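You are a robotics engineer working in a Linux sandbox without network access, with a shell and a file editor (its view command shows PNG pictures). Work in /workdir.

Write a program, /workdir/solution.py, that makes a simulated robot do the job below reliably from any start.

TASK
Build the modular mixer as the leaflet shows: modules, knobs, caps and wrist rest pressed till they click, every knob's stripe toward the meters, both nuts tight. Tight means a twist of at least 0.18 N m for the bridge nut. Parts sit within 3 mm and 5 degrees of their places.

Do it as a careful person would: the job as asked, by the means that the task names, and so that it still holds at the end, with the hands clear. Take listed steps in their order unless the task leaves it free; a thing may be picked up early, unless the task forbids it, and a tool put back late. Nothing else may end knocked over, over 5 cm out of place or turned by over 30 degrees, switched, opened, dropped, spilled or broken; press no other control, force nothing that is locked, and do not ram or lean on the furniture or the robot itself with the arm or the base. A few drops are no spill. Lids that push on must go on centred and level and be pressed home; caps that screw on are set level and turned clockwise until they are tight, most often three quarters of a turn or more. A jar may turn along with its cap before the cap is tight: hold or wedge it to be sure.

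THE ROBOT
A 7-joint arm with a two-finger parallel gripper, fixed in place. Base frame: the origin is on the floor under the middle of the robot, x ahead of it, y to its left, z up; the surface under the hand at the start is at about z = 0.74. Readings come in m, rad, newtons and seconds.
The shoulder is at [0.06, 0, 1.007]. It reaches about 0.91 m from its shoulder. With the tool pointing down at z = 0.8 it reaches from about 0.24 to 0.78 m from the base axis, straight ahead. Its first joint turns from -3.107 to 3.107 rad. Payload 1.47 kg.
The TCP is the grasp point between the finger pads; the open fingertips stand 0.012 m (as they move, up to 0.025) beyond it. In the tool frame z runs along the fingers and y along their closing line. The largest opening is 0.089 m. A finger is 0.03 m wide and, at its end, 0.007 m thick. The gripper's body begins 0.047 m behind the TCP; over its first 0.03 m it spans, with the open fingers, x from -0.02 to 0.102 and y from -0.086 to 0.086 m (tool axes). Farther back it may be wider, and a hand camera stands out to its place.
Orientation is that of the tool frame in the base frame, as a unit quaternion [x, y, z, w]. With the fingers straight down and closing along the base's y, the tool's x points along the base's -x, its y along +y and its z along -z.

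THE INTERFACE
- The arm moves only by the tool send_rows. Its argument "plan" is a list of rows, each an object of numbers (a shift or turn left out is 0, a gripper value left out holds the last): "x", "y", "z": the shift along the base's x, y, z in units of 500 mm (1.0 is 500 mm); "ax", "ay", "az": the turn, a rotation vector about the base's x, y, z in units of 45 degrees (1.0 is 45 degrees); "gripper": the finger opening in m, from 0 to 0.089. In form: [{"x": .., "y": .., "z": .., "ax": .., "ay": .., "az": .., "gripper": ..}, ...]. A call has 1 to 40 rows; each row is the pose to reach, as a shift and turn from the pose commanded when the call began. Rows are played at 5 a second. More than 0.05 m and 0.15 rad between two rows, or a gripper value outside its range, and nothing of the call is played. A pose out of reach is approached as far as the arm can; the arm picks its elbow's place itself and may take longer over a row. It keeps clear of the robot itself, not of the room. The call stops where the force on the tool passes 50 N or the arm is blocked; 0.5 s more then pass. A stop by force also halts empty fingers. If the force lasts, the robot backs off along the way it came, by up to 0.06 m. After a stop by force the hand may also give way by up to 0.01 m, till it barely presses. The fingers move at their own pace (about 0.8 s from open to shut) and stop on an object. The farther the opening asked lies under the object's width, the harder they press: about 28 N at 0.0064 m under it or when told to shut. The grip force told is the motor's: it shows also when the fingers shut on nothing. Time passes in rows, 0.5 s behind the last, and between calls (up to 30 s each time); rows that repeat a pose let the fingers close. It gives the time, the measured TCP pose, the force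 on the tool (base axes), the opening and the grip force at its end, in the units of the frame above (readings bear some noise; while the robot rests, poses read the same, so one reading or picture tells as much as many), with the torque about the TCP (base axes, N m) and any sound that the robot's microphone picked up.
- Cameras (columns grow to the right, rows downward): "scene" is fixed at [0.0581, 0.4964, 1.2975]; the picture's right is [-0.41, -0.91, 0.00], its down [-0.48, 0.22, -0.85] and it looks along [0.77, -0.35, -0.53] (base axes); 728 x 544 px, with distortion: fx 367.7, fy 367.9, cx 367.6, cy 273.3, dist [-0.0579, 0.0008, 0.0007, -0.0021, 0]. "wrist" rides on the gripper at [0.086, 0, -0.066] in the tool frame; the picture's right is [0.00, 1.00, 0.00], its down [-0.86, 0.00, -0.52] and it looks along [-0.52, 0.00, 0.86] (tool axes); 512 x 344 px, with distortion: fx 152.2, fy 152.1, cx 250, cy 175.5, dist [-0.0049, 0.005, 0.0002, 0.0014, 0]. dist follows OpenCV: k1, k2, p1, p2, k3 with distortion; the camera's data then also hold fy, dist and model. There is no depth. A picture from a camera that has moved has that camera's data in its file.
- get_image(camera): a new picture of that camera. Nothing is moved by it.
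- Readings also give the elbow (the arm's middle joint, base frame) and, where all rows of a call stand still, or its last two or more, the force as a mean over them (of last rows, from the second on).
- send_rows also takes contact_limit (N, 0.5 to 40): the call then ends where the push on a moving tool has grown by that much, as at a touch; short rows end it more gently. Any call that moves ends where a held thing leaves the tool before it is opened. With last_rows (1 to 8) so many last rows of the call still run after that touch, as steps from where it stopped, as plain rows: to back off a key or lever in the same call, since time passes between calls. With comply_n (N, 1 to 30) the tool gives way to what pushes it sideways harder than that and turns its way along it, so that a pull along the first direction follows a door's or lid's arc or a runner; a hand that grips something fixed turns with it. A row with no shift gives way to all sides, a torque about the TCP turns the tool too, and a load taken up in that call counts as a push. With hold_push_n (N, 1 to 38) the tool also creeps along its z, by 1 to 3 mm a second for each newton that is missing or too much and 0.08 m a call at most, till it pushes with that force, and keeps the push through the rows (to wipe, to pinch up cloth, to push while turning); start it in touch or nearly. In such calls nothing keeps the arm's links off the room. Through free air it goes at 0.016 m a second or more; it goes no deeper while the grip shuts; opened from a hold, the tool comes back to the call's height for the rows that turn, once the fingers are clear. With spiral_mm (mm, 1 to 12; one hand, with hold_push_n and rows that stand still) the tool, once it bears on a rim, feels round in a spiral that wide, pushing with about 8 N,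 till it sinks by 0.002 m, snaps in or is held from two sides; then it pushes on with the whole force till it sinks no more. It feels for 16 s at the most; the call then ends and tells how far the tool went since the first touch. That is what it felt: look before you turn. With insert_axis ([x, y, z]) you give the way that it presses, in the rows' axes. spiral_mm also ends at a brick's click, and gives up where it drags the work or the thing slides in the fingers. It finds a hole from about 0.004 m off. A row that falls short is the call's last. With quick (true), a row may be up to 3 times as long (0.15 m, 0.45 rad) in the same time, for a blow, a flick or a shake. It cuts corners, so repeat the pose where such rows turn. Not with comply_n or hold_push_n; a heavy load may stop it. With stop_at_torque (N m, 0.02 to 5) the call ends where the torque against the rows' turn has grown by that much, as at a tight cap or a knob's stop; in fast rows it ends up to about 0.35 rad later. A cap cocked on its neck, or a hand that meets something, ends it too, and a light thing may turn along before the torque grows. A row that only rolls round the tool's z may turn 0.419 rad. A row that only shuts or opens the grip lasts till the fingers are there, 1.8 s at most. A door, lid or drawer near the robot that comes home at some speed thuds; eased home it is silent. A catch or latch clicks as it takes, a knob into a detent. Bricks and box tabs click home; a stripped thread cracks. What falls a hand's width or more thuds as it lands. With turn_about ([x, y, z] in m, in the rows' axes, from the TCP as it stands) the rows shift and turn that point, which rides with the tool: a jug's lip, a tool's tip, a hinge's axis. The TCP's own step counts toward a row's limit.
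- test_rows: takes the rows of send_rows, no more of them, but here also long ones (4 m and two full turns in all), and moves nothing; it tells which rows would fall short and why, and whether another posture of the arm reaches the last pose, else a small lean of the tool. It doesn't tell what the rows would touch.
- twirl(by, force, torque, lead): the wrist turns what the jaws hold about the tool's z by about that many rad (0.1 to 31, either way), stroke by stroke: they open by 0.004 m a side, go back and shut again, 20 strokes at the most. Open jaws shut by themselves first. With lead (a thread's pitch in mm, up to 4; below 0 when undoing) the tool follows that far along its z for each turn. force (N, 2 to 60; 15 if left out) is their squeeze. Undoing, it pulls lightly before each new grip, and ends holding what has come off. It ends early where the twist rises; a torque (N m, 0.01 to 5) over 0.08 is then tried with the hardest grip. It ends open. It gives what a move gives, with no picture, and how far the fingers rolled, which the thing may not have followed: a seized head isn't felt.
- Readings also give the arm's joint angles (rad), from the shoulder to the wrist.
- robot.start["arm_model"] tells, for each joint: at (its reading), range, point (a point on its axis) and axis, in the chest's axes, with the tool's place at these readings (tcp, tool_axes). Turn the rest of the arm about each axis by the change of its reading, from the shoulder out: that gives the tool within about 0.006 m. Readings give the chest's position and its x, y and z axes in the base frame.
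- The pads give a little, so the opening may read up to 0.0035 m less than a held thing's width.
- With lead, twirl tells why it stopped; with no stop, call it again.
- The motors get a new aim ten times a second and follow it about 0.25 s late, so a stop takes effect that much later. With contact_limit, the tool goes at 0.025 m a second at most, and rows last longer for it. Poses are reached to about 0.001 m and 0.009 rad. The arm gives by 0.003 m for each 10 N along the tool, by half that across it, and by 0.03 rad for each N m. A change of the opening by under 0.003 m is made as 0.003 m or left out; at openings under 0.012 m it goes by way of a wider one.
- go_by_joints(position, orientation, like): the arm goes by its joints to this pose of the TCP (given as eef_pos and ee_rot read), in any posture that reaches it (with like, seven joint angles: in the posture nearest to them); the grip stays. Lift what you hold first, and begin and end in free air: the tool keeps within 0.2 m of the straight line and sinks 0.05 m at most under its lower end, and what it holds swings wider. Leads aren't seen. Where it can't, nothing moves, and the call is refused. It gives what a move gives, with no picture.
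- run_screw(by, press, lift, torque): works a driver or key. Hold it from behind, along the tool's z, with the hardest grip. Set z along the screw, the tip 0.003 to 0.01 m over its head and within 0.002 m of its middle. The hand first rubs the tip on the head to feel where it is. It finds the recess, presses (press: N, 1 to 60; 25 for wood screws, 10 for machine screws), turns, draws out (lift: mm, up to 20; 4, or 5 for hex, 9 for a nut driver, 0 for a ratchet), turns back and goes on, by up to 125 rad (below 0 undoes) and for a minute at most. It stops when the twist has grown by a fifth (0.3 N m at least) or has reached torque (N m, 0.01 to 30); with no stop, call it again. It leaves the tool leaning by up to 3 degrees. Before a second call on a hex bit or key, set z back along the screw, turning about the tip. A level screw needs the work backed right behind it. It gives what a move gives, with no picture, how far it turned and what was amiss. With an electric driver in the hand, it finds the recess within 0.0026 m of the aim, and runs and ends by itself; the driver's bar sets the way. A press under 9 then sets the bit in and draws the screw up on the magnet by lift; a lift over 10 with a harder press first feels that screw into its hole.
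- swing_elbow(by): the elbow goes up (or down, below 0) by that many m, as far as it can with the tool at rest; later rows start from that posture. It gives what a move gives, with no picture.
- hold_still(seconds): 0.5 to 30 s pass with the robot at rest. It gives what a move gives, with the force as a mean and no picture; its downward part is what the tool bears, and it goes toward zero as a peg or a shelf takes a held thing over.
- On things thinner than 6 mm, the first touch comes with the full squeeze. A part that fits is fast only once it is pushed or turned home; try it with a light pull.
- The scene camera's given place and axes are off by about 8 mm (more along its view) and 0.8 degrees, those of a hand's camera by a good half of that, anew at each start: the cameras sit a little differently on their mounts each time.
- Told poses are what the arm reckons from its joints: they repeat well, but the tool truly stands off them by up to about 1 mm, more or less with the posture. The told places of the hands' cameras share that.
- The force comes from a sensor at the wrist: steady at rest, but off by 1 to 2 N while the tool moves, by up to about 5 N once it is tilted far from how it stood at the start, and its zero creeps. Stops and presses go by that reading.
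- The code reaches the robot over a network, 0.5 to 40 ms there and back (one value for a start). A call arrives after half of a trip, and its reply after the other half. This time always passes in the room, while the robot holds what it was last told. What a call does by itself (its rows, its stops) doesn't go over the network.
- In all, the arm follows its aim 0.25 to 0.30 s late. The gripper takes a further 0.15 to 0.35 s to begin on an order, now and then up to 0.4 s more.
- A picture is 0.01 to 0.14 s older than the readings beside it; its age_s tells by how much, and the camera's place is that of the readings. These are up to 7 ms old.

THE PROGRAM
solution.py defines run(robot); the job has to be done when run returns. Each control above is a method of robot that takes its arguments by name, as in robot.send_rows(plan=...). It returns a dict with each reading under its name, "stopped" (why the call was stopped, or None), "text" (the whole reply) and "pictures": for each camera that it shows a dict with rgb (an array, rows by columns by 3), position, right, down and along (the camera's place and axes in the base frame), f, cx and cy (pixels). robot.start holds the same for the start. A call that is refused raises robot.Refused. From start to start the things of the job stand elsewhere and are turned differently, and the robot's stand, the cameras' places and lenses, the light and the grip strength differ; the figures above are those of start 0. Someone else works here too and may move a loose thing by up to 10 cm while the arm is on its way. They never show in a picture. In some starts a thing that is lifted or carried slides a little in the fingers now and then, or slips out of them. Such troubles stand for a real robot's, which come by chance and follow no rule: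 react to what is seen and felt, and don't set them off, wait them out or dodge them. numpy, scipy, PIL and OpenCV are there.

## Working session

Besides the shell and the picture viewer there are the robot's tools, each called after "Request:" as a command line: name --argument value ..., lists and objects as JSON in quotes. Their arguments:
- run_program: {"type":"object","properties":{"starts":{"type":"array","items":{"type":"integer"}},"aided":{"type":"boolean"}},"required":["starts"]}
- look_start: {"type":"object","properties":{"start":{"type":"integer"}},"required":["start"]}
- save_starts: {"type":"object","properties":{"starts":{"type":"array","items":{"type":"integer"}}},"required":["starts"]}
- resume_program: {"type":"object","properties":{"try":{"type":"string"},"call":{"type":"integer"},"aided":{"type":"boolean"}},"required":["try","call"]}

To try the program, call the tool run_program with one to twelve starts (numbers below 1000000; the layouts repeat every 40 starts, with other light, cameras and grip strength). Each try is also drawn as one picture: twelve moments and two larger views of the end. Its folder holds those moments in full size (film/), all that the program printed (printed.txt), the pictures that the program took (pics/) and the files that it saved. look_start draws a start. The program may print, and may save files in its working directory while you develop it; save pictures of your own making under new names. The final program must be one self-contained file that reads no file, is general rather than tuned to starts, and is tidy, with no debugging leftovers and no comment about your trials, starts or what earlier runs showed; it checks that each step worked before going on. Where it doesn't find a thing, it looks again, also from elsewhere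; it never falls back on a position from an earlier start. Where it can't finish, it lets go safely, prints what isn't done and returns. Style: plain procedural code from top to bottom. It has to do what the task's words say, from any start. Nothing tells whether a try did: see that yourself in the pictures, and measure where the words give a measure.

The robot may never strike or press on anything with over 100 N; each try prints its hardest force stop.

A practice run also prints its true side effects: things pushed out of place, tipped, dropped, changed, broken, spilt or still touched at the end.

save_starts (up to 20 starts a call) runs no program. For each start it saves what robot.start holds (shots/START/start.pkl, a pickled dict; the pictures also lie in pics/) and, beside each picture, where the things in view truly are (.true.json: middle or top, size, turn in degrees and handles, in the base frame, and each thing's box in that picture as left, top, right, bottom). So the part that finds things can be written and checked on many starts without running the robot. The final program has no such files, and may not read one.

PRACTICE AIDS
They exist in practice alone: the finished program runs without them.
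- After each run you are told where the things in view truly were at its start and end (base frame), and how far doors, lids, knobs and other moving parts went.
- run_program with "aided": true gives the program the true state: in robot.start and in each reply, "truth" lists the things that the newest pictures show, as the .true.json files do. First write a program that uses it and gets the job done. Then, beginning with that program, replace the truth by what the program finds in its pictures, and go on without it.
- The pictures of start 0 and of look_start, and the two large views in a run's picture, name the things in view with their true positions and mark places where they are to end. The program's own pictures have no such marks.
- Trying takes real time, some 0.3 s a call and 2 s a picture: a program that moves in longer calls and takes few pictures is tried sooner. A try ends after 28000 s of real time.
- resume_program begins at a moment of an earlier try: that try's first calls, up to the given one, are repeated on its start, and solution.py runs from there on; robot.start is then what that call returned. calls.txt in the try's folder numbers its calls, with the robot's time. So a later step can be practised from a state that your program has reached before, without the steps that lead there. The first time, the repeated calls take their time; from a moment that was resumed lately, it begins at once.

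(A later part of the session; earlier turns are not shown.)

```bash
cd /workdir/dev; cat core_models.py core_fit.py
```

```text
from contextlib import suppress
from itertools import islice, permutations, product

import cv2
import numpy as np
from scipy import ndimage
from scipy.spatial.transform import Rotation

TABLE = 0.74
MM = 0.001
UP = np.array([0.0, 0.0, 1.0])
BAYS = {"mic": -66, "guitar": -22, "line": 22, "master": 66}

PLATES = {"mic": (0.1, 0.38, -0.37), "guitar": (1.35, 0.35, -0.15), "line": (0.17, -0.02, -0.2), "master": (0.22, -0.03, -0.87)}
DECK = 0.0447
PATIENCE = 14

state = {}
things = []


# ---------------------------------------------------------------- poses

def pose(position=(0, 0, 0), turn=(0, 0, 0)):
    """A 4 x 4 pose from a position and a rotation vector or matrix."""
    out = np.eye(4)
    turn = np.asarray(turn, float)
    out[:3, :3] = turn if turn.ndim == 2 else cv2.Rodrigues(turn)[0]
    out[:3, 3] = position
    return out


def inverse(a):
    return pose(-a[:3, :3].T @ a[:3, 3], a[:3, :3].T)


def apply(a, points):
    return points @ a[:3, :3].T + a[:3, 3]


def shifted(a, by):
    return pose(a[:3, 3] + by, a[:3, :3])


def turn_between(a, b):
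    return Rotation.from_matrix(b[:3, :3] @ a[:3, :3].T).as_rotvec()


def heading(v):
    return np.arctan2(v[1], v[0])


def wrap(angle):
    return (angle + np.pi) % (2 * np.pi) - np.pi


def flat(x, y, yaw, z=TABLE):
    return pose((x, y, z), (0, 0, yaw))


def local(x, y, z):
    return pose(np.array([x, y, z]) * MM)


# ---------------------------------------------------------------- the parts, in mm

def line(a, b, gap, n1=(0, 0, 0), n2=(0, 0, 0), rounding=0.0):
    """Edge samples: point, direction, the normals of the two faces that meet there, and the edge's radius."""
    a, b = np.array(a, float), np.array(b, float)
    length = np.linalg.norm(b - a)
    n = max(1, int(round(length / gap)))
    return [np.r_[(a + (b - a) * (i + 0.5) / n) * MM, (b - a) / length, n1, n2, rounding * MM] for i in range(n)]


def outline(x0, x1, y0, y1, z, gap):
    c = [(x0, y0, z), (x1, y0, z), (x1, y1, z), (x0, y1, z)]
    return sum((line(c[i - 1], c[i], gap) for i in range(4)), [])


def box_edges(box, gap, rounding=0.0):
    out, eye = [], np.eye(3)
    inner = np.array(box) + rounding * np.array([1, -1, 1, -1, 1, -1])
    for i, j, k in ((0, 1, 2), (1, 2, 0), (2, 0, 1)):
        for sj, sk in ((0, 0), (0, 1), (1, 0), (1, 1)):
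            a = eye[j] * inner[2 * j + sj] + eye[k] * inner[2 * k + sk]
            if box[2 * i + 1] - box[2 * i] > 4:
                out += line(a + eye[i] * (inner[2 * i] + 1), a + eye[i] * (inner[2 * i + 1] - 1),
                            gap, eye[j] * (2 * sj - 1), eye[k] * (2 * sk - 1), rounding)
    return out


def circle(count):
    return [np.array([np.cos(a), np.sin(a), 0]) for a in np.arange(count) * 2 * np.pi / count]


def ring(x, y, z, radius, count, face=0):
    return [np.r_[(np.array([x, y, z]) + radius * r) * MM, np.cross(UP, r), face * UP, abs(face) * r, 0]
            for r in circle(count)]


def mark(points, beside, normal):
    """Samples of a mark: a point on it, a step across it to either side, its face's normal."""
    return [np.r_[np.array(p) * MM, np.array(beside) * MM, normal] for p in points]


def hole(x, y, z, face, beside):
    return sum((mark([(x, y, z)], beside * r, face * UP) for r in circle(12)[:6]), [])


def skin(boxes, gap):
    """Points all over the faces of some boxes."""
    points = []
    for box in np.array(boxes).reshape(-1, 3, 2):
        grid = np.stack(np.meshgrid(*[np.linspace(a, b, int((b - a) / gap) + 2) for a, b in box], indexing="ij"), -1)
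        points.append(grid[np.pad(np.zeros(np.array(grid.shape[:3]) - 2, bool), 1, constant_values=True)])
    return np.vstack(points)


def model(boxes, edges, cones=(), hides=None, marks=(), pinches=()):
    """boxes: the solid; cones: (x, y, z0, r0, z1, r1) whose flanks show as edges;
    pinches: (centre, closing axis, width, how far the fingertips may pass the centre, from most to least; drawback)."""
    boxes = np.array(boxes, float) * MM
    low, high = boxes[:, 0::2].min(0), boxes[:, 1::2].max(0)
    corners = np.array([[b[i], b[2 + j], b[4 + k]] for b in boxes for i in (0, 1) for j in (0, 1) for k in (0, 1)])
    return {"boxes": boxes, "hides": boxes if hides is None else np.array(hides, float) * MM, "corners": corners,
            "skin": skin(boxes, 0.006), "edges": np.array(edges), "cones": np.array(cones, float).reshape(-1, 6) * MM,
            "marks": np.array(marks).reshape(-1, 9), "middle": (low + high) / 2, "half": (high - low) / 2,
            "pinches": [(np.array(c) * MM, np.array(a, float), w * MM, np.array(d) * MM, k)
                        for c, a, w, d, k in pinches]}


def frame_model():
    walls = [(-116.5, -89.5, -123, 123, 0, 41), (89.5, 116.5, -123, 123, 0, 41),
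             (-116.5, -105, -123, 123, 0, 45), (105, 116.5, -123, 123, 0, 45),
             (-105, 105, -122, -83, 0, 41), (-105, 105, 79, 122, 0, 41),
             (-105, 105, -122, -97.5, 0, 45), (-105, 105, 93.5, 122, 0, 45), (-105, 105, -122, 122, 0, 6)]
    walls += [(x - 1, x + 1, -83, 79, 0, 37) for x in (-44, 0, 44)]
    edges = []
    for s in (-1, 1):
        walls += [(s * 88 - 3, s * 88 + 3, 103, 109, 45, 85), (s * 70 - 2.5, s * 70 + 2.5, -109.5, -104.5, 45, 53)]
        edges += line((s * 116.5, -117, 44.1), (s * 116.5, 117, 44.1), 7, UP, (s, 0, 0))
        edges += line((s * 116.5, -117, 0.7), (s * 116.5, 117, 0.7), 10, -UP, (s, 0, 0))
        edges += line((-102, s * 121.6, 0), (102, s * 121.6, 0), 10, -UP, (0, s, 0))
        edges += line((s * 105, -120, 45), (s * 105, -99, 45), 4) + line((s * 105, 95, 45), (s * 105, 120, 45), 4)
        edges += line((-102, s * 121.6, 45), (102, s * 121.6, 45), 6, UP, (0, s, 0))
        edges += line((s * 89.5, -78, 41), (s * 89.5, 75, 41), 7)
        edges += line((-85, s * 81 - 2, 41), (85, s * 81 - 2, 41), 7)
    for x in BAYS.values():
        edges += outline(x - 12, x + 12, 60.5, 65.7, 19, 6)
    return model(walls, edges, [(s * 88, 106.7, 50, 2.7, 82, 2.7) for s in (-1, 1)])


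def module_model():
    plate, tab = (-21.4, 21.4, -94.6, 94.6, 34.2, 37), (-11.8, 11.8, -6, 0, 37, 56.5)
    stem = (-1.5, 1.5, -62, -54, 37, 47)
    cans = [(-19.9, 19.9, -79.3, 50, 0.2, 34), (-19.9, 19.9, 50, 79.3, 12.6, 34)]
    edges = box_edges(plate, 4) + box_edges(tab, 3) + box_edges(stem, 3) + box_edges(cans[0], 6) + box_edges(cans[1], 5)
    edges += outline(-1.8, 1.8, -80, -25, 37, 6) + ring(0, 62, 38, 5.3, 10) + ring(0, 28, 38, 5.3, 10)
    return model([plate, tab, stem, *cans] + [(-2.5, 2.5, y - 2.5, y + 2.5, 37, 49) for y in (28, 62)], edges,
                 [(0, y, 40, 2.5, 48, 2.5) for y in (28, 62)],
                 pinches=[((0, -3, 55), (0, 1, 0), 8, (15, 12, 9, 7, 5, 3), 0), ((0, -3, 50), (1, 0, 0), 24, (10, 7, 4), 0.4),
                          ((0, -30, 18.6), (0, 0, 1), 37, (4, 0, -4), 1)]
                 + [((0, y, 18.6), (0, 0, 1), 37, (4, 0, -4, -9), 1.5) for y in (-30, -62, 12, 40)]
                 + [((0, y, 30), (1, 0, 0), 43, (6, 3), 1.5) for y in (-60, -30, 45, 70)]
                 + [((0, y, 8), (1, 0, 0), 40, (6, 2, -1, -3), 2) for y in (-50, -15, 20)])


def bar_pinches(width, height, depths):
    return [((x, 0, height / 2), axis, size, depths, abs(x) / 40)
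            for x in (0, -35, 35, -70, 70) for axis, size in (((0, 1, 0), width), ((0, 0, 1), height))]


def bridge_model():
    body = (-103.7, 103.7, -17.8, 17.8, 0, 30)
    edges, dials = box_edges(body, 5), []
    for s in (-1, 1):
        edges += outline(s * 32.3 - 30.2, s * 32.3 + 30.2, -15.3, 10.8, 30, 5) + ring(s * 87.5, 3.5, 30, 3.7, 10)
        edges += ring(s * 87.5, 3.5, 0, 3.7, 10)
        dials += mark([(0, y, 30) for y in (-11, -5, 1, 7)], (s * 9, 0, 0), UP)
        dials += mark([(0, -17.8, z) for z in (7, 12, 18, 23)], (s * 9, 0, 0), (0, -1, 0))
    return model([body], edges, marks=dials, pinches=bar_pinches(36, 30, (3, 0, -3, -6)))


def rest_model():
    body = (-103, 103, -15, 15, 0, 16.5)
    return model([body], box_edges(body, 3.5, 3.5), hides=[(-102, 102, -14, 14, 1, 15.5)],
                 marks=hole(-70, 0, 0, -1, 6) + hole(70, 0, 0, -1, 6),
                 pinches=bar_pinches(30, 16.5, (4.5, 2, -1, -4)))


def round_boxes(radius, z0, z1):
    return [(-a * radius, a * radius, -b * radius, b * radius, z0, z1) for a, b in ((1, 0.35), (0.76, 0.76), (0.35, 1))]


def knob_model():
    return model(round_boxes(9.3, 0, 18), ring(0, 0, 17.8, 8.1, 24) + ring(0, 0, 0, 9.5, 20, -1),
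                 [(0, 0, 1, 9.5, 16, 8.7)], round_boxes(7.8, 0, 18), hole(0, 0, 0, -1, 6.5),
                 [((0, 0, 9), r, *((18, (5, 2, 0, -2, -4), 0) if i % 2 else (18.7, (5, 2, 0, -2, -4), 0.45)))
                  for i, r in enumerate(circle(16)[:8])] + [((0, 0, 9), UP, 18, (5, 2, -1), 0.5)])


def cap_model():
    body = (-8, 8, -12, 12, 0, 16)
    return model([body], box_edges(body, 2, 1.5) + outline(-6, 6, -1, 1, 16, 2), hides=[(-7.5, 7.5, -11.5, 11.5, 0, 16)],
                 marks=mark([(x, 0, 16) for x in (-5, -3, -1, 1, 3, 5)], (0, 4, 0), UP)
                 + mark([(0, y, 0) for y in (-2.5, -1.5, -0.5, 0.5, 1.5, 2.5)], (4.5, 0, 0), -UP),
                 pinches=[((0, 0, 8), axis, width, (4, 2, 0, -2, -4), 0) for axis, width in zip(np.eye(3), (16, 24, 16))])


def nut_model():
    edges = ring(0, 0, 16, 12.2, 28) + ring(0, 0, 16, 3, 12) + ring(0, 0, 5, 12.4, 28, -1) + ring(0, 0, 0, 3, 12)
    edges += ring(0, 0, 0, 8.5, 18, -1)
    return model(round_boxes(12.8, 5, 16) + round_boxes(8.5, 0, 5), edges, [(0, 0, 6, 12.5, 15, 12.5)],
                 round_boxes(11.5, 5, 16) + round_boxes(7.5, 0, 5), hole(0, 0, 16, 1, 8),
                 [((0, 0, 10.5), r, 26, (5, 2, 0, -2), 0) for r in circle(16)[:8]] + [((0, 0, 8), UP, 16, (6, 3, 0), 0.5)])


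MODELS = {"frame": frame_model(), "module": module_model(), "bridge": bridge_model(), "rest": rest_model(),
          "knob": knob_model(), "cap": cap_model(), "nut": nut_model()}
SIDES = [(0, 0, -1), (0, 0, 1), (0, 1, 0), (0, -1, 0), (1, 0, 0), (-1, 0, 0)]
RESTS_ON = {"module": [SIDES[0], (0.999, 0, -0.044), (-0.999, 0, -0.044)], "bridge": SIDES[:4], "rest": SIDES[:4],
            "knob": SIDES[:3], "cap": SIDES[:3] + SIDES[4:5], "nut": SIDES[:3] + [(0, 0.758, -0.652)]}
SMALL = ("knob", "cap", "nut")
SEATS = ([("module", name, local(x, -2, 7.7)) for name, x in BAYS.items()]
         + [("knob", colour, local(x, y, 46.2)) for colour, y in (("red", 60), ("blue", 26)) for x in BAYS.values()]
         + [("cap", "white", local(x, -60, 45)) for x in BAYS.values()]
         + [("bridge", None, local(0, 103, 45)), ("rest", None, local(0, -107, 45))]
         + [("nut", "gold", local(x, 106.5, 75)) for x in (-87.5, 87.5)])

# For each kind: the height over its seat at which it is clear of it, the height under which it has found its way in,
# the pushes to try with it in the fingers, and those to try with the fingertips on top of it, till it clicks.
FITTING = {"module": (0.04, 0.026, (16, 25, 33), (30, 38)), "knob": (0.015, 0.005, (14, 20, 26), (22, 30)),
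           "cap": (0.014, 0.005, (12, 18, 24), (20, 28)), "bridge": (0.044, 0.028, (), (10,)),
           "rest": (0.012, 0.0035, (), (26, 33, 38)), "nut": (0.014, 0.0085, (), (4,))}


def known():
    return [t for t in things if t["pose"] is not None]


def missing(kind=None):
    return [t for t in things if t["pose"] is None and t["tries"] < PATIENCE and kind in (None, t["kind"])]


def loose():
    return [t for t in known() if t["kind"] != "frame" and "seat" not in t and "grip" not in t]


def held():
    return next((t for t in things if "grip" in t), None)


def base():
    """The frame with the long parts that are mounted on it."""
    return things[:1] + [t for t in things if "seat" in t and t["kind"] not in SMALL]


def put(thing, place):
    """Note a thing's pose; what is mounted on the frame goes with it."""
    thing["pose"] = place
    for part in things if thing["kind"] == "frame" else ():
        if "seat" in part:
            part["pose"] = None if place is None else place @ part["seat"]


def middle(thing):
    return apply(thing["pose"], MODELS[thing["kind"]]["middle"])


def resting(kind, down, x, y, yaw, floor=TABLE):
    """The pose of a part with that side down and its middle over x, y; yaw is the heading of its longest level axis."""
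    shape = MODELS[kind]
    up = -np.array(down) / np.linalg.norm(down)
    long = np.eye(3)[np.argmax(shape["half"] * (np.abs(up) < 0.5))]
    across = np.cross(up, long) / np.linalg.norm(np.cross(up, long))
    place = flat(0, 0, yaw) @ pose(turn=np.array([np.cross(across, up), across, up]))
    centre = apply(place, shape["middle"])
    return shifted(place, (x - centre[0], y - centre[1], floor - apply(place, shape["corners"])[:, 2].min()))


def upright(thing):
    return thing["pose"][2, 2] > 0.8


def propped(thing):
    """Whether a part lies on or against something else, not flat on the table."""
    kind, place = thing["kind"], thing["pose"]
    level = max(-place[2, :3] @ np.array(down) for down in RESTS_ON[kind] + SIDES * (kind != "module")) > 0.9995
    return not level or apply(place, MODELS[kind]["corners"])[:, 2].min() > TABLE + 0.002


def fingertip(width):
    """How far the fingertips stand beyond the TCP at this opening."""
    return float(np.interp(width, [0, 0.02, 0.04, 0.06, 0.075, 0.089], [24.5, 25, 24.1, 20.9, 17.2, 12.3])) * MM


def hand_boxes(width):
    """The fingers and the gripper's body as boxes in the tool frame."""
    tip, w = fingertip(width), width / 2
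    boxes = [(-0.04, 0.04, -0.056, 0.056, -0.16, -0.047)]
    for a, b, z0, z1 in ((0, 0.007, -0.018, 0), (0, 0.012, -0.043, -0.018), (0, 0.022, -0.055, -0.043),
                         (0, 0.047, -0.09, -0.055)):
        boxes += [(-0.015, 0.015, w + a, w + b, tip + z0, tip + z1), (-0.015, 0.015, -w - b, -w - a, tip + z0, tip + z1)]
    return np.array(boxes)


# ---------------------------------------------------------------- pictures

CAMERA_MOUNT = pose((0.0865, 0, -0.066), np.array([[0, -0.8558, -0.5173], [1, 0, 0], [0, -0.5173, 0.8558]]))


def make_shot(picture, width=None):
    """A picture with its camera; a hand camera's picture comes with the finger opening."""
    u, _, v = np.linalg.svd(np.column_stack([picture["right"], picture["down"], picture["along"]]))
    told = pose(picture["position"], u @ v)
    shot = {"rgb": np.float32(picture["rgb"]), "told": told, "width": width, "dist": np.array(picture["dist"], float),
            "k": np.array([[picture["f"], 0, picture["cx"]], [0, picture["fy"], picture["cy"]], [0, 0, 1]], float)}
    if width is not None:
        shot["tool"] = told @ inverse(CAMERA_MOUNT)
    return shot


def camera(shot):
    return shot["told"] @ state["mount"] if "tool" in shot else shot["told"]


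def project(shot, points):
    """Pixels of points in the base frame; points out of the camera's sight land far off the picture."""
    p = apply(inverse(camera(shot)), points)
    z = np.maximum(p[..., 2], 1e-3)
    x, y = p[..., 0] / z, p[..., 1] / z
    r = np.minimum(x * x + y * y, 5.0 if "tool" in shot else 2.5)
    k1, k2, p1, p2, k3 = shot["dist"]
    s = 1 + r * (k1 + r * (k2 + r * k3))
    u = np.stack([x * s + 2 * p1 * x * y + p2 * (r + 2 * x * x), y * s + 2 * p2 * x * y + p1 * (r + 2 * y * y)], -1)
    return np.where(p[..., 2:] > 0.01, u * shot["k"][[0, 1], [0, 1]] + shot["k"][:2, 2], -1e4)


def rays(shot, pixels):
    """The directions, in the base frame, in which the camera sees these pixels."""
    ahead = cv2.undistortPoints(np.float64(pixels).reshape(-1, 1, 2), shot["k"], shot["dist"])[:, 0]
    return (np.c_[ahead, np.ones(len(ahead))] @ camera(shot)[:3, :3].T).reshape(pixels.shape[:-1] + (3,))


def in_picture(shot, pixels, margin=3):
    size = np.array(shot["rgb"].shape[1::-1])
    return np.all((pixels > margin) & (pixels < size - 1 - margin), -1)


def sample(image, pixels):
    if not len(pixels):
        return np.zeros(pixels.shape[:-1] + image.shape[2:])
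    grid = np.float32(np.clip(pixels, -1e4, 1e4)).reshape(len(pixels), -1, 2)
    out = cv2.remap(image, grid[..., 0], grid[..., 1], cv2.INTER_CUBIC, borderMode=cv2.BORDER_REPLICATE)
    return out.reshape(pixels.shape[:-1] + image.shape[2:])


def crossing(boxes, start, way, grow):
    """Where the lines start + t * way enter and leave each box."""
    way = np.where(np.abs(way) < 1e-9, 1e-9, way)
    t0 = (boxes[:, None, 0::2] - grow - start) / way
    t1 = (boxes[:, None, 1::2] + grow - start) / way
    return np.minimum(t0, t1).max(2), np.maximum(t0, t1).min(2)


def behind(boxes, place, eye, points, grow):
    """Which points the boxes hide from the eye."""
    back = inverse(place)
    start = apply(back, eye)
    way = apply(back, points) - start
    hidden = np.ones(len(points), bool)
    for some in (np.column_stack([boxes[:, 0::2].min(0), boxes[:, 1::2].max(0)]).reshape(1, 6), boxes):
        enter, leave = crossing(some, start, way[hidden], grow)
        hidden[hidden] = np.any((enter < leave) & (enter < 1) & (leave > 0), 0)
    return hidden


def place_in(thing, shot):
    """Where a thing stood when the picture was taken."""
    return shot["tool"] @ thing["grip"] if "grip" in thing and "tool" in shot else thing["pose"]


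def visible(shot, points, own=None, without=None):
    """Which points the picture shows, as far as the hand and the known parts go."""
    eye = camera(shot)[:3, 3]
    seen = in_picture(shot, project(shot, points))
    if "tool" in shot:
        seen &= ~behind(hand_boxes(shot["width"]), shot["tool"], eye, points, 0.0 if own and "grip" in own else 0.0015)
    if not seen.any():
        return seen
    centre = points.mean(0)
    spread, sight = np.linalg.norm(points - centre, axis=1).max(), (centre - eye) / np.linalg.norm(centre - eye)
    for thing in [t for t in known() if t is not own and t is not without] + ([own] if own else []):
        shape, place = MODELS[thing["kind"]], place_in(thing, shot)
        way = apply(place, shape["middle"]) - eye
        if way @ way - (way @ sight) ** 2 < (spread + np.linalg.norm(shape["half"])) ** 2:
            seen[seen] = ~behind(shape["hides"], place, eye, points[seen], -0.0007)
    return seen


# ---------------------------------------------------------------- fitting a part to its edges

def edge_points(thing, shot):
    """The model's edge samples that this picture shows: points and directions in the base frame."""
    shape, place = MODELS[thing["kind"]], place_in(thing, shot)
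    eye = apply(inverse(place), camera(shot)[:3, 3])
    e = shape["edges"]
    sight = eye - e[:, :3]
    rim = np.cross(e[:, 3:6], sight)
    rim *= (np.sign(np.sum(rim * (e[:, 6:9] + e[:, 9:12]), 1)) * e[:, 12] / (np.linalg.norm(rim, axis=1) + 1e-9))[:, None]
    e = np.hstack([e[:, :3] + rim, e[:, 3:6]])[np.sum(sight * e[:, 6:9], 1) * np.sum(sight * e[:, 9:12], 1) <= 0]
    for x, y, z0, r0, z1, r1 in shape["cones"]:
        away = np.hypot(eye[0] - x, eye[1] - y)
        lean = (r0 + (r1 - r0) * (eye[2] - z0) / (z1 - z0)) / max(away, 1e-6)
        if abs(lean) < 0.6:
            for a in heading(eye - (x, y, 0)) + np.arccos(lean) * np.array([-1, 1]):
                p, q = np.array([[x + r * np.cos(a), y + r * np.sin(a), z] for z, r in ((z0, r0), (z1, r1))])
                e = np.vstack([e, np.array(line(p / MM, q / MM, 3))[:, :6]])
    points, ways = apply(place, e[:, :3]), e[:, 3:] @ place[:3, :3].T
    seen = visible(shot, points, thing)
    return points[seen], ways[seen]


def edge_profiles(thing, shot, pixels_out):
    """For each visible sample: edge strength across it, and its pixel shift for a shift of the point."""
    parts = [thing] + [t for t in things if thing["kind"] == "frame" and "seat" in t]
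    points, ways = map(np.vstack, zip(*[edge_points(t, shot) for t in parts]))
    at = project(shot, points)
    slope = np.stack([project(shot, points + 1e-4 * axis) - at for axis in np.eye(3)], -1) / 1e-4
    along = np.einsum("nij,nj->ni", slope, ways)
    length = np.linalg.norm(along, axis=1)
    keep = length > 0.2 * np.linalg.norm(slope, axis=(1, 2))
    points, at, slope, along = points[keep], at[keep], slope[keep], along[keep] / length[keep, None]
    if not len(points):
        return points, np.zeros((0, 3)), np.zeros((0, 8 * pixels_out + 1))
    across = along[:, ::-1] * (-1, 1)
    offsets = np.arange(-4 * pixels_out - 3, 4 * pixels_out + 4) / 4
    spread = (-0.7, 0, 0.7) if MODELS[thing["kind"]]["half"].max() < 0.02 else (-2, -1, 0, 1, 2)
    values = np.mean([sample(shot["rgb"], (at + s * along)[:, None] + offsets[:, None] * across[:, None])
                      for s in spread], 0)
    level = ndimage.uniform_filter1d(values.mean(2), 33, axis=1, mode="nearest")[:, 3:-3] + 25
    strength = np.linalg.norm(values[:, 6:] - values[:, :-6], axis=2) / level
    return points, np.einsum("ni,nij->nj", across, slope), strength


def edge_shifts(strength, radius):
    """Offset in pixels of the best edge near each sample, and how much it counts."""
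    middle = strength.shape[1] // 2
    offsets = (np.arange(strength.shape[1]) - middle) / 4
    peak = np.zeros(strength.shape, bool)
    peak[:, 1:-1] = (strength[:, 1:-1] >= strength[:, :-2]) & (strength[:, 1:-1] > strength[:, 2:])
    worth = strength ** 2 / (strength ** 2 + 0.15 ** 2)
    merit = peak * np.sqrt(strength) * worth * np.exp(-0.5 * (offsets / radius) ** 2)
    best = np.clip(merit.argmax(1), 1, len(offsets) - 2)
    rows = np.arange(len(best))
    a, b, c = strength[rows, best - 1], strength[rows, best], strength[rows, best + 1]
    fine = np.clip(0.5 * (a - c) / np.minimum(a - 2 * b + c, -1e-9), -0.5, 0.5)
    return offsets[best] + fine / 4, worth[rows, best] * peak[rows, best]


def pose_slopes(points, gain, centre, axes):
    return np.hstack([gain @ axes, np.cross(points - centre, gain) @ axes])


def pivot(thing, shot):
    """The point and the axes that a thing's corrections refer to: the base's, or the tool's if it is held."""
    place = place_in(thing, shot)
    if "grip" in thing:
        return apply(shot["tool"], np.array([0, 0, 0.018])), shot["tool"][:3, :3]
    return apply(place, MODELS[thing["kind"]]["middle"]), np.eye(3)


def correct(thing, shot, step):
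    centre, axes = pivot(thing, shot)
    change = pose(centre + axes @ step[:3], axes @ step[3:]) @ pose(-centre)
    moved = change @ place_in(thing, shot)
    if "grip" in thing:
        thing["grip"] = inverse(shot["tool"]) @ moved
    put(thing, moved)


def search(thing, shots, spans):
    """Move a thing to where its edges match best; spans maps an axis (0 to 5) to how far to look."""
    size = MODELS[thing["kind"]]["half"].max()
    slopes, tables, out = [], [], 1
    for shot in shots:
        distance = np.linalg.norm(camera(shot)[:3, 3] - place_in(thing, shot)[:3, 3])
        reach = sum((v if i < 3 else v * size) ** 2 for i, v in spans.items()) ** 0.5
        out = max(out, int(min(40, 1.5 * reach * shot["k"][0, 0] / distance + 3)))
    for shot in shots:
        points, gain, strength = edge_profiles(thing, shot, out)
        slopes.append(pose_slopes(points, gain, *pivot(thing, shot))[:, list(spans)])
        tables.append(strength / (strength + 0.25))
    slopes, table = np.vstack(slopes), np.vstack(tables)
    if len(table) < 8:
        return
    pick = np.linspace(0, len(table) - 1, min(len(table), 400)).astype(int)
    slopes, table = slopes[pick], ndimage.uniform_filter1d(table[pick], 3, axis=1)
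    counts = [int(np.clip(v * np.percentile(np.abs(s), 85) / 0.9, 1, 14)) for v, s in zip(spans.values(), slopes.T)]
    grid = np.stack(np.meshgrid(*[np.linspace(-v, v, 2 * n + 1) for v, n in zip(spans.values(), counts)]), -1)
    grid = grid.reshape(-1, len(spans))
    scores = np.concatenate([
        table[np.arange(len(table)), np.clip(np.rint(4 * (part @ slopes.T + out)).astype(int), 0, 8 * out)].mean(1)
        for part in np.array_split(grid, len(grid) // 2000 + 1)])
    step = np.zeros(6)
    step[list(spans)] = grid[np.argmax(scores * (1 - 0.03 * np.sum((grid / list(spans.values())) ** 2, 1)))]
    correct(thing, shots[0], step)


def refine(thing, shots, freedom, mount=False):
    """Least squares on a thing's edges, for the camera's mount too if asked; returns the share of edges that match."""
    widths = np.maximum(np.r_[freedom, [0.004 * mount] * 3, [0.008 * mount] * 3], 1e-7)
    total = np.zeros(12)
    for radius in (1.5, 1.0, 0.7, 0.6):
        normal, pull, found, count = np.diag(widths ** -2.0), -total / widths ** 2, 0.0, 0
        for shot in shots:
            points, gain, strength = edge_profiles(thing, shot, 3)
            offsets, worth = edge_shifts(strength, radius)
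            slopes = np.hstack([pose_slopes(points, gain, *pivot(thing, shot)),
                                -pose_slopes(points, gain, camera(shot)[:3, 3], camera(shot)[:3, :3])])
            weight = worth / (1 + (offsets / radius) ** 2) ** 2 / 0.5 ** 2
            normal += slopes.T @ (slopes * weight[:, None])
            pull += slopes.T @ (weight * offsets)
            found += np.sum(worth * np.exp(-0.5 * (offsets / 0.7) ** 2))
            count += len(points)
        step = np.linalg.solve(normal, pull)
        total += step
        correct(thing, shots[0], step[:6])
        if mount:
            state["mount"] = state["mount"] @ pose(step[6:9], step[9:])
    return found / max(count, 0.25 * len(MODELS[thing["kind"]]["edges"]))


ON_TABLE = (0.005, 0.005, 0, 0, 0, 0.1)
ANY_WAY = (0.003, 0.003, 0.003, 0.08, 0.08, 0.08)


def fit_lying(thing, shots, span, turn):
    """Fit a thing that rests on a level surface."""
    search(thing, shots, {0: span, 1: span, 5: turn} if turn else {0: span, 1: span})
    return refine(thing, shots, ON_TABLE)


def fit_propped(thing, shots):
    """Fit the height and the tilt of a thing as well."""
    size = MODELS[thing["kind"]]["half"].max()
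    for span in (0.011, 0.005):
        search(thing, shots, {2: span, 3: span / (size + 0.015), 4: span / (size + 0.015)})
        search(thing, shots, {0: 0.4 * span, 1: 0.4 * span, 5: 0.3 * span / size})
    return refine(thing, shots, ANY_WAY)
```

```bash
cd /workdir/dev; cat core_cal.py core_find.py core_parts.py
```

```text
def calibrate(frame, shots):
    """Find how the camera sits on the hand from pictures of the frame, taken with the hand turned all ways."""
    for span, depth in ((0.016, 0.026), (0.006, 0.008), (0.003, 0.003)):
        start, rows, shifts, turns = frame["pose"], [], [], []
        for shot in shots:
            search(frame, [shot], {0: span, 1: span, 2: depth, 5: 2 * span})
            rows.append(np.hstack([np.eye(3)[:, :2], -camera(shot)[:3, :3]]))
            shifts.append(frame["pose"][:3, 3] - start[:3, 3])
            turns.append(turn_between(start, frame["pose"]))
            frame["pose"] = start
        step = np.linalg.lstsq(np.vstack(rows), np.concatenate(shifts), rcond=None)[0]
        frame["pose"] = shifted(start, np.r_[step[:2], 0]) @ pose(turn=np.median(turns, 0))
        state["mount"] = state["mount"] @ pose(step[2:])
    refine(frame, shots, ON_TABLE, mount=True)
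    return refine(frame, shots, ON_TABLE, mount=True)


# ---------------------------------------------------------------- views from above

CELL = 0.002
CORNER = np.array([-0.2, -1.0])
GRID = (650, 1000)


def cell_of(points):
    index = np.clip(np.rint((points[..., :2] - CORNER) / CELL).astype(int), 0, np.array(GRID) - 1)
    return index[..., 0], index[..., 1]


def cells_at(height, window=np.s_[:, :]):
    x, y = np.meshgrid(*[CORNER[i] + CELL * np.arange(GRID[i])[window[i]] for i in (0, 1)], indexing="ij")
    return np.stack([x, y, np.full(x.shape, TABLE + height)], -1)


def blur(image, sigma):
    return cv2.GaussianBlur(np.float32(image), (0, 0), sigma)


def oddness(tint, shade=0.3):
    """How far a tint is from the table's own; over 1 means that something else is there."""
    level = tint.mean(-1)
    return np.sqrt(np.sum((tint - level[..., None]) ** 2, -1) / 0.085 ** 2 + (level / shade) ** 2)


def table_colour(shots, where):
    """The colour that is both common and bright in these cells, as its logarithm."""
    points = cells_at(0)[::8, ::8][where[::8, ::8]]
    colours = np.vstack([sample(s["rgb"], project(s, points[visible(s, points)])) for s in shots])
    colours = np.log(np.maximum(colours, 0) + 8)[::len(colours) // 1500 + 1]
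    return colours[np.argmax(np.sum(oddness(colours[:, None] - colours, 0.5) < 0.7, 1) * np.exp(2 * colours.mean(1)))]


def radii():
    return np.linalg.norm(cells_at(0)[..., :2], axis=2)


def patches_of(shot):
    """The picture's logarithm at a quarter of its size; its smooth patches of about the table's colour, by number;
    and which of them shows at every fourth cell."""
    small = cv2.resize(np.log(blur(shot["rgb"], 0.6) + 8), None, fx=0.25, fy=0.25, interpolation=cv2.INTER_AREA)
    patches = ndimage.label(cv2.morphologyEx(small, cv2.MORPH_GRADIENT, np.ones((3, 3))).max(2) < 0.13)[0]
    seeds = np.bincount(patches.ravel(), (oddness(small - state["table"], 0.33) < 1).ravel())
    patches *= (seeds > 0.1 * np.bincount(patches.ravel()) + 2)[patches]
    cells, eye = cells_at(0, np.s_[::4, ::4]), camera(shot)[:3, 3]
    pixels = project(shot, cells)
    seen = in_picture(shot, pixels) & (eye[2] - TABLE > 0.35 * np.linalg.norm(cells - eye, axis=2))
    seen[seen] = ~behind(hand_boxes(shot["width"]), shot["tool"], eye, cells[seen], 0.003)
    pixels = np.int32((pixels + 0.5) / 4) * seen[..., None]
    return small, patches, patches[pixels[..., 1], pixels[..., 0]] * seen


def table_outline(shots):
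    """The cells of the table: all round the patches that are bright and plain, as those of the floor are not."""
    bare = False
    for shot in shots:
        small, patches, cells = patches_of(shot)
        level, cores = small.mean(2) - state["table"].mean(), patches * ndimage.binary_erosion(patches, np.ones((3, 3)))
        rough = np.abs(level - cv2.blur(level, (3, 3)))
        plain = [n for n in np.unique(cores)[1:] if np.sum(cores == n) > 15
                 and np.percentile(level[cores == n], 80) - 40 * np.percentile(rough[cores == n], 75) > -0.57]
        bare = bare | np.isin(cells, plain)
    hull = cv2.convexHull(np.int32(np.argwhere(ndimage.binary_opening(bare, np.ones((2, 2))))[:, ::-1] * 4))
    return cv2.fillConvexPoly(np.zeros(GRID, np.uint8), hull, 1) > 0


def tint_of(shot):
    """The picture as the logarithm of its colours over the table's colour in the same light."""
    if "tint" not in shot:
        small, patches, cells = patches_of(shot)
        on, off = (np.bincount(cells[where[::4, ::4]], minlength=patches.max() + 1) for where in (state["top"], ~state["top"]))
        smooth, field = (patches > 0) & (on >= 0.1 * off)[patches], state["table"]
        for shade in (0.5, 0.4, 0.3, 0.3, 0.3, 0.3):
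            bare = ((oddness(small - field, shade) < 1) & smooth)[..., None]
            sums = np.concatenate([small * bare, bare], 2)
            sums = blur(sums, 2.5) + 0.05 * blur(sums, 10) + 1e-4 * np.r_[state["table"], 1]
            field = sums[..., :3] / sums[..., 3:]
        shot["tint"] = np.float32(np.log(blur(shot["rgb"], 0.6) + 8) - cv2.resize(field, shot["rgb"].shape[1::-1]))
    return shot["tint"]


def unexplained(shot, parts):
    """Which pixels show neither the hand nor one of these parts."""
    rows, columns = shot["rgb"].shape[:2]
    pixels = np.stack(np.meshgrid(np.arange(0.5, columns, 2), np.arange(0.5, rows, 2)), -1)
    eye = camera(shot)[:3, 3]
    far = eye + rays(shot, pixels.reshape(-1, 2))
    hidden = behind(hand_boxes(shot["width"]), shot["tool"], eye, far, 0.003)
    for thing in parts:
        hidden |= behind(MODELS[thing["kind"]]["boxes"], place_in(thing, shot), eye, far, 0.002)
    return cv2.resize(np.float32(~hidden).reshape(pixels.shape[:2]), (columns, rows))


def around(point, radius):
    low, high = cell_of(point[:2] - radius), cell_of(point[:2] + radius)
    return np.s_[low[0]:high[0] + 1, low[1]:high[1] + 1]


def top_view(shots, height, on_frame=False):
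    """The tint from straight above at this height, without the known parts; where it is seen; its least oddness.
    A view of what lies on the frame keeps the frame and its long parts in."""
    parts = [t for t in known() if not on_frame or all(t is not b for b in base())]
    total, least = np.zeros(GRID + (4,), np.float32), np.full(GRID, np.inf, np.float32)
    for shot in shots:
        eye = camera(shot)[:3, 3]
        window = around(eye, 1.9 * (eye[2] - TABLE))
        cells = cells_at(height, window)
        pixels = project(shot, cells)
        steep = (eye[2] - TABLE - height) / np.linalg.norm(cells - eye, axis=2)
        seen = in_picture(shot, pixels) & (sample(unexplained(shot, parts), pixels) > 0.9) & (steep > 0.45)
        tint = sample(tint_of(shot), pixels)
        total[window] += np.dstack([tint, np.ones(seen.shape)]) * (seen * steep ** 12)[..., None]
        least[window] = np.minimum(least[window], np.where(seen, oddness(tint), np.inf))
    return total[..., :3] / np.maximum(total[..., 3:], 1e-12), total[..., 3] > 0, least


def disc(radius):
    return cv2.getStructuringElement(cv2.MORPH_ELLIPSE, (2 * int(round(radius / CELL)) + 1,) * 2)


def opened(mask, radius):
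    return cv2.morphologyEx(np.uint8(mask), cv2.MORPH_OPEN, disc(radius)) > 0


def grown(mask, radius):
    return cv2.dilate(np.uint8(mask), disc(radius)) > 0


def map_table(shots):
    """The table's outline, and where tall things that aren't parts stand on it."""
    state["top"] = table_outline(shots)
    tint, seen, least = top_view(shots, 0)
    coloured = (oddness(tint, np.inf) > 2) & (tint.max(2) > -0.8) & (radii() > 0.6)
    tall = opened(seen & (least > 1) & (state["top"] | coloured), 0.03)
    state["tall"] = np.float32(grown(tall, 0.012)) * 0.3
    white = np.all(np.abs(shades(blur(tint, 3)) - (0.35, 0, 0)) < (0.3, 0.15, 0.9), 2)
    paper = ndimage.label(opened(tall & white, 0.02))[0]
    if paper.any():
        leaflet = paper == np.bincount(paper[paper > 0]).argmax()
        rim = cv2.boxPoints(cv2.minAreaRect(np.int32(np.argwhere(leaflet)))) * CELL + CORNER
        back = max((side / np.linalg.norm(side) for side in np.roll(rim, 1, 0) - rim), key=lambda way: way @ rim.mean(0))
        slope = np.maximum(1.9 * (cells_at(0)[..., :2] @ back - np.min(rim @ back) + 0.008), 0)
        state["tall"] = np.float32(np.where(grown(leaflet, 0.08), np.minimum(state["tall"], slope), state["tall"]))


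def shades(tint):
    """A tint as redness, greenness and brightness."""
    return tint @ np.array([[1, -0.5, 1 / 3], [0, 1, 1 / 3], [-1, -0.5, 1 / 3]], np.float32)


# ---------------------------------------------------------------- finding the parts

# The long parts from above: height, length and width in mm, the sides that may then be down, how many places to try.
OUTLINES = (("module", 37, 189, 43, slice(0, 1), 10), ("module", 41, 158, 36, slice(1, 3), 12),
            ("bridge", 31, 207, 35, slice(4), 4), ("rest", 15, 206, 29, slice(4), 4))


def peaks(score, least, apart, count):
    """The highest cells of a map, each as its index and its place."""
    score, found = score.copy(), []
    while len(found) < count and score.max() > least:
        index = np.unravel_index(score.argmax(), GRID)
        found.append((index, CORNER + CELL * np.array(index)))
        score[around(found[-1][1], apart)] = least
    return found


def nearest(shots, point, count):
    shots = [s for s in shots if in_picture(s, project(s, point), 12)
             and not behind(hand_boxes(s["width"]), s["tool"], camera(s)[:3, 3], point[None], 0.003)[0]]
    return sorted(shots, key=lambda s: np.linalg.norm(camera(s)[:3, 3] - point))[:count]


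def outlines(shots, height, length, width, count):
    """The places and headings at which a level rectangle (in mm) at this height matches the edges best."""
    tint, seen, _ = top_view(shots, height * MM)
    window = ndimage.find_objects(np.uint8(seen & grown(state["top"], 0.04)))[0]
    tint, seen = tint[window], seen[window]
    gx, gy = (g * ~grown(~seen, 0.002)[..., None] for g in np.gradient(tint, axis=(0, 1)))
    c, s = (blur(g.sum(2), 0.9)[::2, ::2] for g in (gx * gx - gy * gy, 2 * gx * gy))
    odd = blur(np.minimum(oddness(tint), 1) * seen, 1)[::2, ::2]
    u, v = np.mgrid[-45:46, -45:46] * 2 * CELL / MM
    angles, scores = np.radians(np.arange(0, 180, 2.5)), []
    for angle in angles:
        along, across = np.abs(u * np.cos(angle) + v * np.sin(angle)), np.abs(v * np.cos(angle) - u * np.sin(angle))
        slope = c * np.cos(2 * angle) + s * np.sin(2 * angle)
        ends, sides = (1 - 0.035 / (np.sqrt(np.maximum(k * slope, 0)) + 0.035) for k in (1, -1))
        layers = [(sides, 1.0, np.maximum(1 - np.abs(across - width / 2) / 4, 0) * (along < length / 2)),
                  (ends, 0.5, np.maximum(1 - np.abs(along - length / 2) / 5, 0) * (across < width / 2)),
                  (odd, 0.6, (along < length / 2) & (across < width / 2))]
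        scores.append(sum(cv2.filter2D(np.float32(image), -1, np.float32(weight * band / band.sum()))
                          for image, weight, band in layers))
    score, angle = np.zeros(GRID), np.zeros(GRID)
    score[window][::2, ::2], angle[window][::2, ::2] = np.max(scores, 0), angles[np.argmax(scores, 0)]
    return [(*place, angle[index]) for index, place in peaks(score * ~grown(~state["top"], 0.016), 0.9, 0.014, count)]


def mark_score(thing, shots):
    """Above zero if the pictures show the part's dark marks where its pose puts them, below zero if they don't."""
    marks, scores = MODELS[thing["kind"]]["marks"], [0.0]
    for shot in shots if len(marks) else ():
        place = place_in(thing, shot)
        points, beside = apply(place, marks[:, :3]), marks[:, 3:6] @ place[:3, :3].T
        sight = camera(shot)[:3, 3] - points
        facing = np.sum(sight * (marks[:, 6:] @ place[:3, :3].T), 1) / np.linalg.norm(sight, axis=1)
        seen = (facing > 0.25) & visible(shot, points, thing)
        on, left, right = (sample(tint_of(shot), project(shot, points + s * beside)).mean(1) for s in (0, 1, -1))
        scores += list(np.clip((np.minimum(left, right) - on) / 0.12 - 1, -1, 1)[seen])
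    return np.sum(scores) / (len(scores) + 3)


def colour_at(thing, points, shots):
    """The usual tint at these points of a part, as redness, greenness and brightness."""
    tints = [np.zeros((0, 3))]
    for shot in shots:
        at = apply(place_in(thing, shot), points)
        tints.append(sample(tint_of(shot), project(shot, at))[visible(shot, at, thing)])
    tints = np.vstack(tints)
    return shades(np.median(tints, 0)) if len(tints) > 2 else None


def stripe_slant(knob, shots, turn):
    """What is left of the stripe's turn beyond this one, from a line through its middle on the knob's top."""
    across, along = np.arange(-3.25, 3.3, 0.25), np.arange(0.5, 7.6, 0.5)
    points = apply(pose(turn=UP * turn), np.array([[(x, y, 18) for x in across] for y in along]) * MM)
    rows, moment, inertia = np.c_[np.ones(len(along)), -along], 0.0, 1e-6
    for shot in shots:
        at = apply(place_in(knob, shot), points)
        light = sample(shot["rgb"], project(shot, at)).min(2)
        light = light - np.linspace(light[:, :2].mean(1), light[:, -2:].mean(1), len(across), axis=1)
        ridge = np.maximum(light - 0.4 * light.max(1, keepdims=True), 0) + 1e-9
        offsets = ridge @ across / ridge.sum(1)
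        weight = seen = (visible(shot, at[:, len(across) // 2], knob) & (light.max(1) > 10)) / 0.2 ** 2
        for _ in range(3):
            spread = np.linalg.inv(rows.T @ (rows * weight[:, None]) + np.diag([1, 1e-3]))
            step = spread @ rows.T @ (weight * offsets)
            weight = seen / (1 + ((offsets - rows @ step) / 0.2) ** 2)
        moment, inertia = moment + step[1] / spread[1, 1], inertia + 1 / spread[1, 1]
    return moment / inertia


def stripe(knob, shots):
    """The turn about a knob's axis that brings the model's stripe onto the one in the pictures; how plainly it shows."""
    radial = np.roll(circle(120), -30, 0)
    total, count = np.zeros(120), np.zeros(120)
    for shot in shots:
        place = place_in(knob, shot)
        eye = apply(inverse(place), camera(shot)[:3, 3])
        for radius, height in ((3.5, 18), (5, 18), (6.5, 18), (8.8, 14), (9, 11), (9.2, 8), (9.3, 5)):
            points = (radial * radius + UP * height) * MM
            facing = np.sum((eye - points) * (UP if height == 18 else radial), 1) / np.linalg.norm(eye - points, axis=1)
            seen = (facing > 0.25) & visible(shot, apply(place, points), knob)
            light = np.log(np.maximum(sample(shot["rgb"], project(shot, apply(place, points))).min(1), 0) + 40)
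            side = int(round(57 / radius))
            seen &= np.roll(seen, side) & np.roll(seen, -side)
            total += seen * (light - (np.roll(light, side) + np.roll(light, -side)) / 2)
            count += seen
    total = ndimage.gaussian_filter1d(total / np.sqrt(count + 1), 1.5, mode="wrap")
    best = int(total.argmax())
    near = np.arange(-4, 5)
    weight = np.maximum(total[(best + near) % 120] - 0.7 * total[best], 1e-9)
    turn = (best + near @ weight / weight.sum()) * np.pi / 60
    return wrap(turn + stripe_slant(knob, shots, turn)), total[best] / np.sqrt(count[best] + 1)


def believed(turn):
    """How much of a knob's newly measured turn to take: a small one is mostly noise."""
    return turn * (1 - 0.7 / (1 + (turn / 0.09) ** 4))


def bonus(trial, shots):
    """What a fit gains by its marks; a module has none, but many faint edges."""
    return 0.15 * (mark_score(trial, shots) + (trial["kind"] == "module"))


def fitted(kind, place, shots, span, turn):
    """A part of this kind fitted near this pose, with a merit that says how well the pictures bear it out."""
    trial = {"kind": kind, "pose": place, "merit": 0.0}
    shots = nearest(shots, middle(trial), 3)
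    if shots:
        round_about_up = kind in ("knob", "nut") and abs(place[2, 2]) > 0.8
        found = [(fit_lying(trial, shots, span, 0 if round_about_up else turn), trial["pose"])]
        if len(shots) > 1 and found[0][0] > 0.25 and propped(trial):
            found.append((fit_propped(trial, shots) - 0.04, trial["pose"]))
            trial["pose"] = place
            found.append((refine(trial, shots, ANY_WAY) - 0.02, trial["pose"]))
        match, trial["pose"] = max(found, key=lambda f: f[0])
        trial["merit"] = match + bonus(trial, shots)
        if kind == "knob":
            angle, plain = stripe(trial, shots)
            trial["merit"] += 0.15 * np.clip(plain / 0.15 - 1, -1, 1) * (plain != 0)
            if upright(trial):
                trial["pose"] = trial["pose"] @ pose(turn=UP * angle)
    return trial


def merit(trial):
    return trial["merit"]


def best_face(kind, place, floor, shots, faces):
    """The best fit of a part near this pose, resting on any of these sides; a small part may be turned any way."""
    trials, (x, y, _) = [], apply(place, MODELS[kind]["middle"])
    for down in faces:
        yaws = np.arange(8 if abs(down[2]) < 0.9 else 4 if kind == "cap" else 1) * np.pi / 4
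        for yaw in yaws if kind in SMALL else heading(place[:, 0]) + np.array([0, np.pi]):
            trials.append(fitted(kind, resting(kind, down, x, y, yaw, floor), shots, 0.005, 0.4 if kind in SMALL else 0.04))
            trials[-1]["merit"] += 0.06 * upright(trials[-1])
    best = max(trials, key=merit)
    if kind == "nut" and upright(best):
        # A nut's hub shows only faintly, so one that lies upside down passes for upright unless the fits are far apart.
        return next((t for t in trials if t["pose"][2, 2] < -0.8 and t["merit"] > best["merit"] - 0.23), best)
    return best


def colour_masks(tint):
    redness, greenness, brightness = np.moveaxis(shades(tint), -1, 0)
    return {"red": (redness > 0.6) & (greenness < -0.18 * redness), "gold": (redness > 0.6) & (greenness > 0.03 * redness),
            "blue": redness < -0.2, "white": (np.abs(redness - 0.35) < 0.17) & (np.abs(greenness) < 0.08) & (brightness > -0.25)}


def spots(shots, height, on_frame):
    """For each colour, where a spot of it the size of a knob shows at this height."""
    tint, seen, _ = top_view(shots, height, on_frame)
    allowed, found = state["top"] & (state["tall"] < 0.025), {}
    inside, outside = np.float32(disc(0.008)), np.float32(disc(0.026) - np.pad(disc(0.018), 4))
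    for colour, mask in colour_masks(tint).items():
        mask = np.float32(mask & seen)
        score = cv2.filter2D(mask, -1, inside / inside.sum()) - 1.5 * cv2.filter2D(mask, -1, outside / outside.sum())
        found[colour] = [place for _, place in peaks(blur(score, 1.5) * allowed, 0.15, 0.017, 8)]
    return found


def heights(without=None):
    """How high things stand over each cell of the table, with a little to spare all round."""
    out = np.zeros(GRID, np.float32)
    for thing in known():
        if thing is not without and "grip" not in thing:
            shape, back = MODELS[thing["kind"]], inverse(thing["pose"])
            window = around(middle(thing), np.linalg.norm(shape["half"]) + 0.004)
            cells = cells_at(0.3, window)
            enter, leave = crossing(shape["boxes"], apply(back, cells.reshape(-1, 3)), -back[:3, 2], 0.0002)
            out[window] = np.maximum(out[window], np.where(enter < leave, 0.3 - enter, 0).max(0).reshape(cells.shape[:2]))
    return cv2.dilate(out, np.ones((3, 3)))


def rise(points, relief):
    """How far the points would have to rise to be above the relief."""
    return relief[cell_of(points)] + TABLE - points[..., 2]


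def core_of(kind, place):
    """Points well inside a part."""
    shape = MODELS[kind]
    return apply(place, shape["middle"] + (shape["skin"] - shape["middle"]) * np.maximum(1 - 0.005 / shape["half"], 0.6))


def adopt(trials, least):
    """Take the best fits for the missing parts, where no other part is; places that have misled before count less."""
    for trial in trials:
        doubts = sum(kind == trial["kind"] and np.linalg.norm(middle(trial) - at) < 0.015 for kind, at in state["misled"])
        trial["worth"] = trial["merit"] - 0.08 * doubts
    for trial in sorted(trials, key=lambda t: -t["worth"]):
        wanted = [t for t in missing(trial["kind"]) if trial.get("colour") in (None, t["colour"])]
        if not wanted or trial["worth"] < least or "last seen" in wanted[0] and state["tall"][cell_of(middle(trial))] > 0.08:
            continue
        if np.mean(rise(core_of(trial["kind"], trial["pose"]), heights()) > 0.002) < 0.2:
            wanted[0]["pose"] = trial["pose"]


def colour_fits(trial, shots):
    """Whether a long part has the colour of its kind: the wrist rest is brown, the bridge dark at its ends."""
    shape = MODELS[trial["kind"]]
    ends = np.outer([-98, -94, -80, -75, 75, 80, 94, 98], (MM, 0, 0)) + shape["middle"] - underside(trial["pose"]) * shape["half"]
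    colour = None if trial["kind"] == "module" else colour_at(trial, ends, nearest(shots, middle(trial), 3))
    if colour is None:
        return True
    return 0.38 < colour[0] < 1.2 and colour[1] < 0.1 if trial["kind"] == "rest" else colour[0] < 0.45 and colour[2] < -0.4


def long_trials(shots):
    """Fits of the missing long parts where their outlines show on the table."""
    trials = []
    for kind, height, length, width, faces, count in OUTLINES:
        for x, y, yaw in outlines(shots, height, length, width, count) if missing(kind) else ():
            places = [resting(kind, down, x, y, yaw + end) for down in RESTS_ON[kind][faces] for end in (0, np.pi)]
            trials.append(max((fitted(kind, place, shots, 0.013, 0.04) for place in places), key=merit))
    return [t for t in trials if t["merit"] > 0.55 and colour_fits(t, shots)]


def find_long(shots, fallen=()):
    """Look for the missing long parts on the table, and among these fits of fallen ones."""
    for least in (0.7, 0.61, 0.55):
        adopt(long_trials(shots) + list(fallen), least)


def find_small(shots, floor, all_faces):
    """Look for the missing small parts on what stands about so high: the table, the frame's deck or the bridge."""
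    wanted = {t["colour"]: t["kind"] for t in missing() if t["kind"] in SMALL}
    found, trials = spots(shots, floor + 0.013, floor > 0) if wanted else {}, []
    relief = heights()
    for colour, kind in wanted.items():
        for place in found[colour]:
            if -0.01 < relief[cell_of(place)] - floor < 0.028:
                faces = RESTS_ON[kind] if all_faces else SIDES[:1]
                trials.append(dict(best_face(kind, flat(*place, 0), TABLE + floor, shots, faces), colour=colour))
    adopt(trials, 0.55 if all_faces else 0.48)


def find(shots, fallen):
    """Look for all missing parts in these pictures; one that has been lost may also lie on the frame."""
    find_long(shots, fallen)
    lost = any("last seen" in t for t in missing())
    for floor, all_faces in [(0, False), (0, True)] + [(DECK, True), (DECK + 0.03, True)] * lost:
        find_small(shots, floor, all_faces)


def strange_places(shots):
    """Where the table shows something that no known part explains, the largest first."""
    tint, seen, least = top_view(shots, 0.005)
    odd = opened(seen & (least > 1.2) & ~grown(~state["top"], 0.01) & (state["tall"] == 0) & (heights() == 0), 0.006)
    return [np.r_[place, TABLE] for _, place in peaks(blur(odd, 12), 0.03, 0.07, 6)]


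def gone(thing, shot):
    """Whether the picture shows bare table where a loose part should be."""
    shape = MODELS[thing["kind"]]
    steps = np.linspace(-0.8, 0.8, 13)[:, None] * np.eye(3)[shape["half"].argmax()] * shape["half"]
    points = apply(thing["pose"], shape["middle"] + steps * (0.4 if thing["kind"] in SMALL else 1))
    points[:, 2] += 0.5 * np.min(shape["half"])
    eye = camera(shot)[:3, 3]
    seen = visible(shot, points, None, thing) & (eye[2] - points[:, 2] > 0.6 * np.linalg.norm(eye - points, axis=1))
    bare = oddness(sample(tint_of(shot), project(shot, points))) < 0.55
    return np.sum(bare & seen) > (11 if thing["kind"] in SMALL else 1)


def module_name(module, shots, names):
    """Which of these names the colour of an upright module's plate stands for."""
    plate = np.array([(x, y, 37) for x in (-15, 15) for y in (-88, -20, 10, 20, 45, 55, 75, 85)]) * MM
    colour = colour_at(module, plate, shots)
    return None if colour is None else min(names, key=lambda name: np.linalg.norm((colour - PLATES[name]) * (1, 2, 1)))
```

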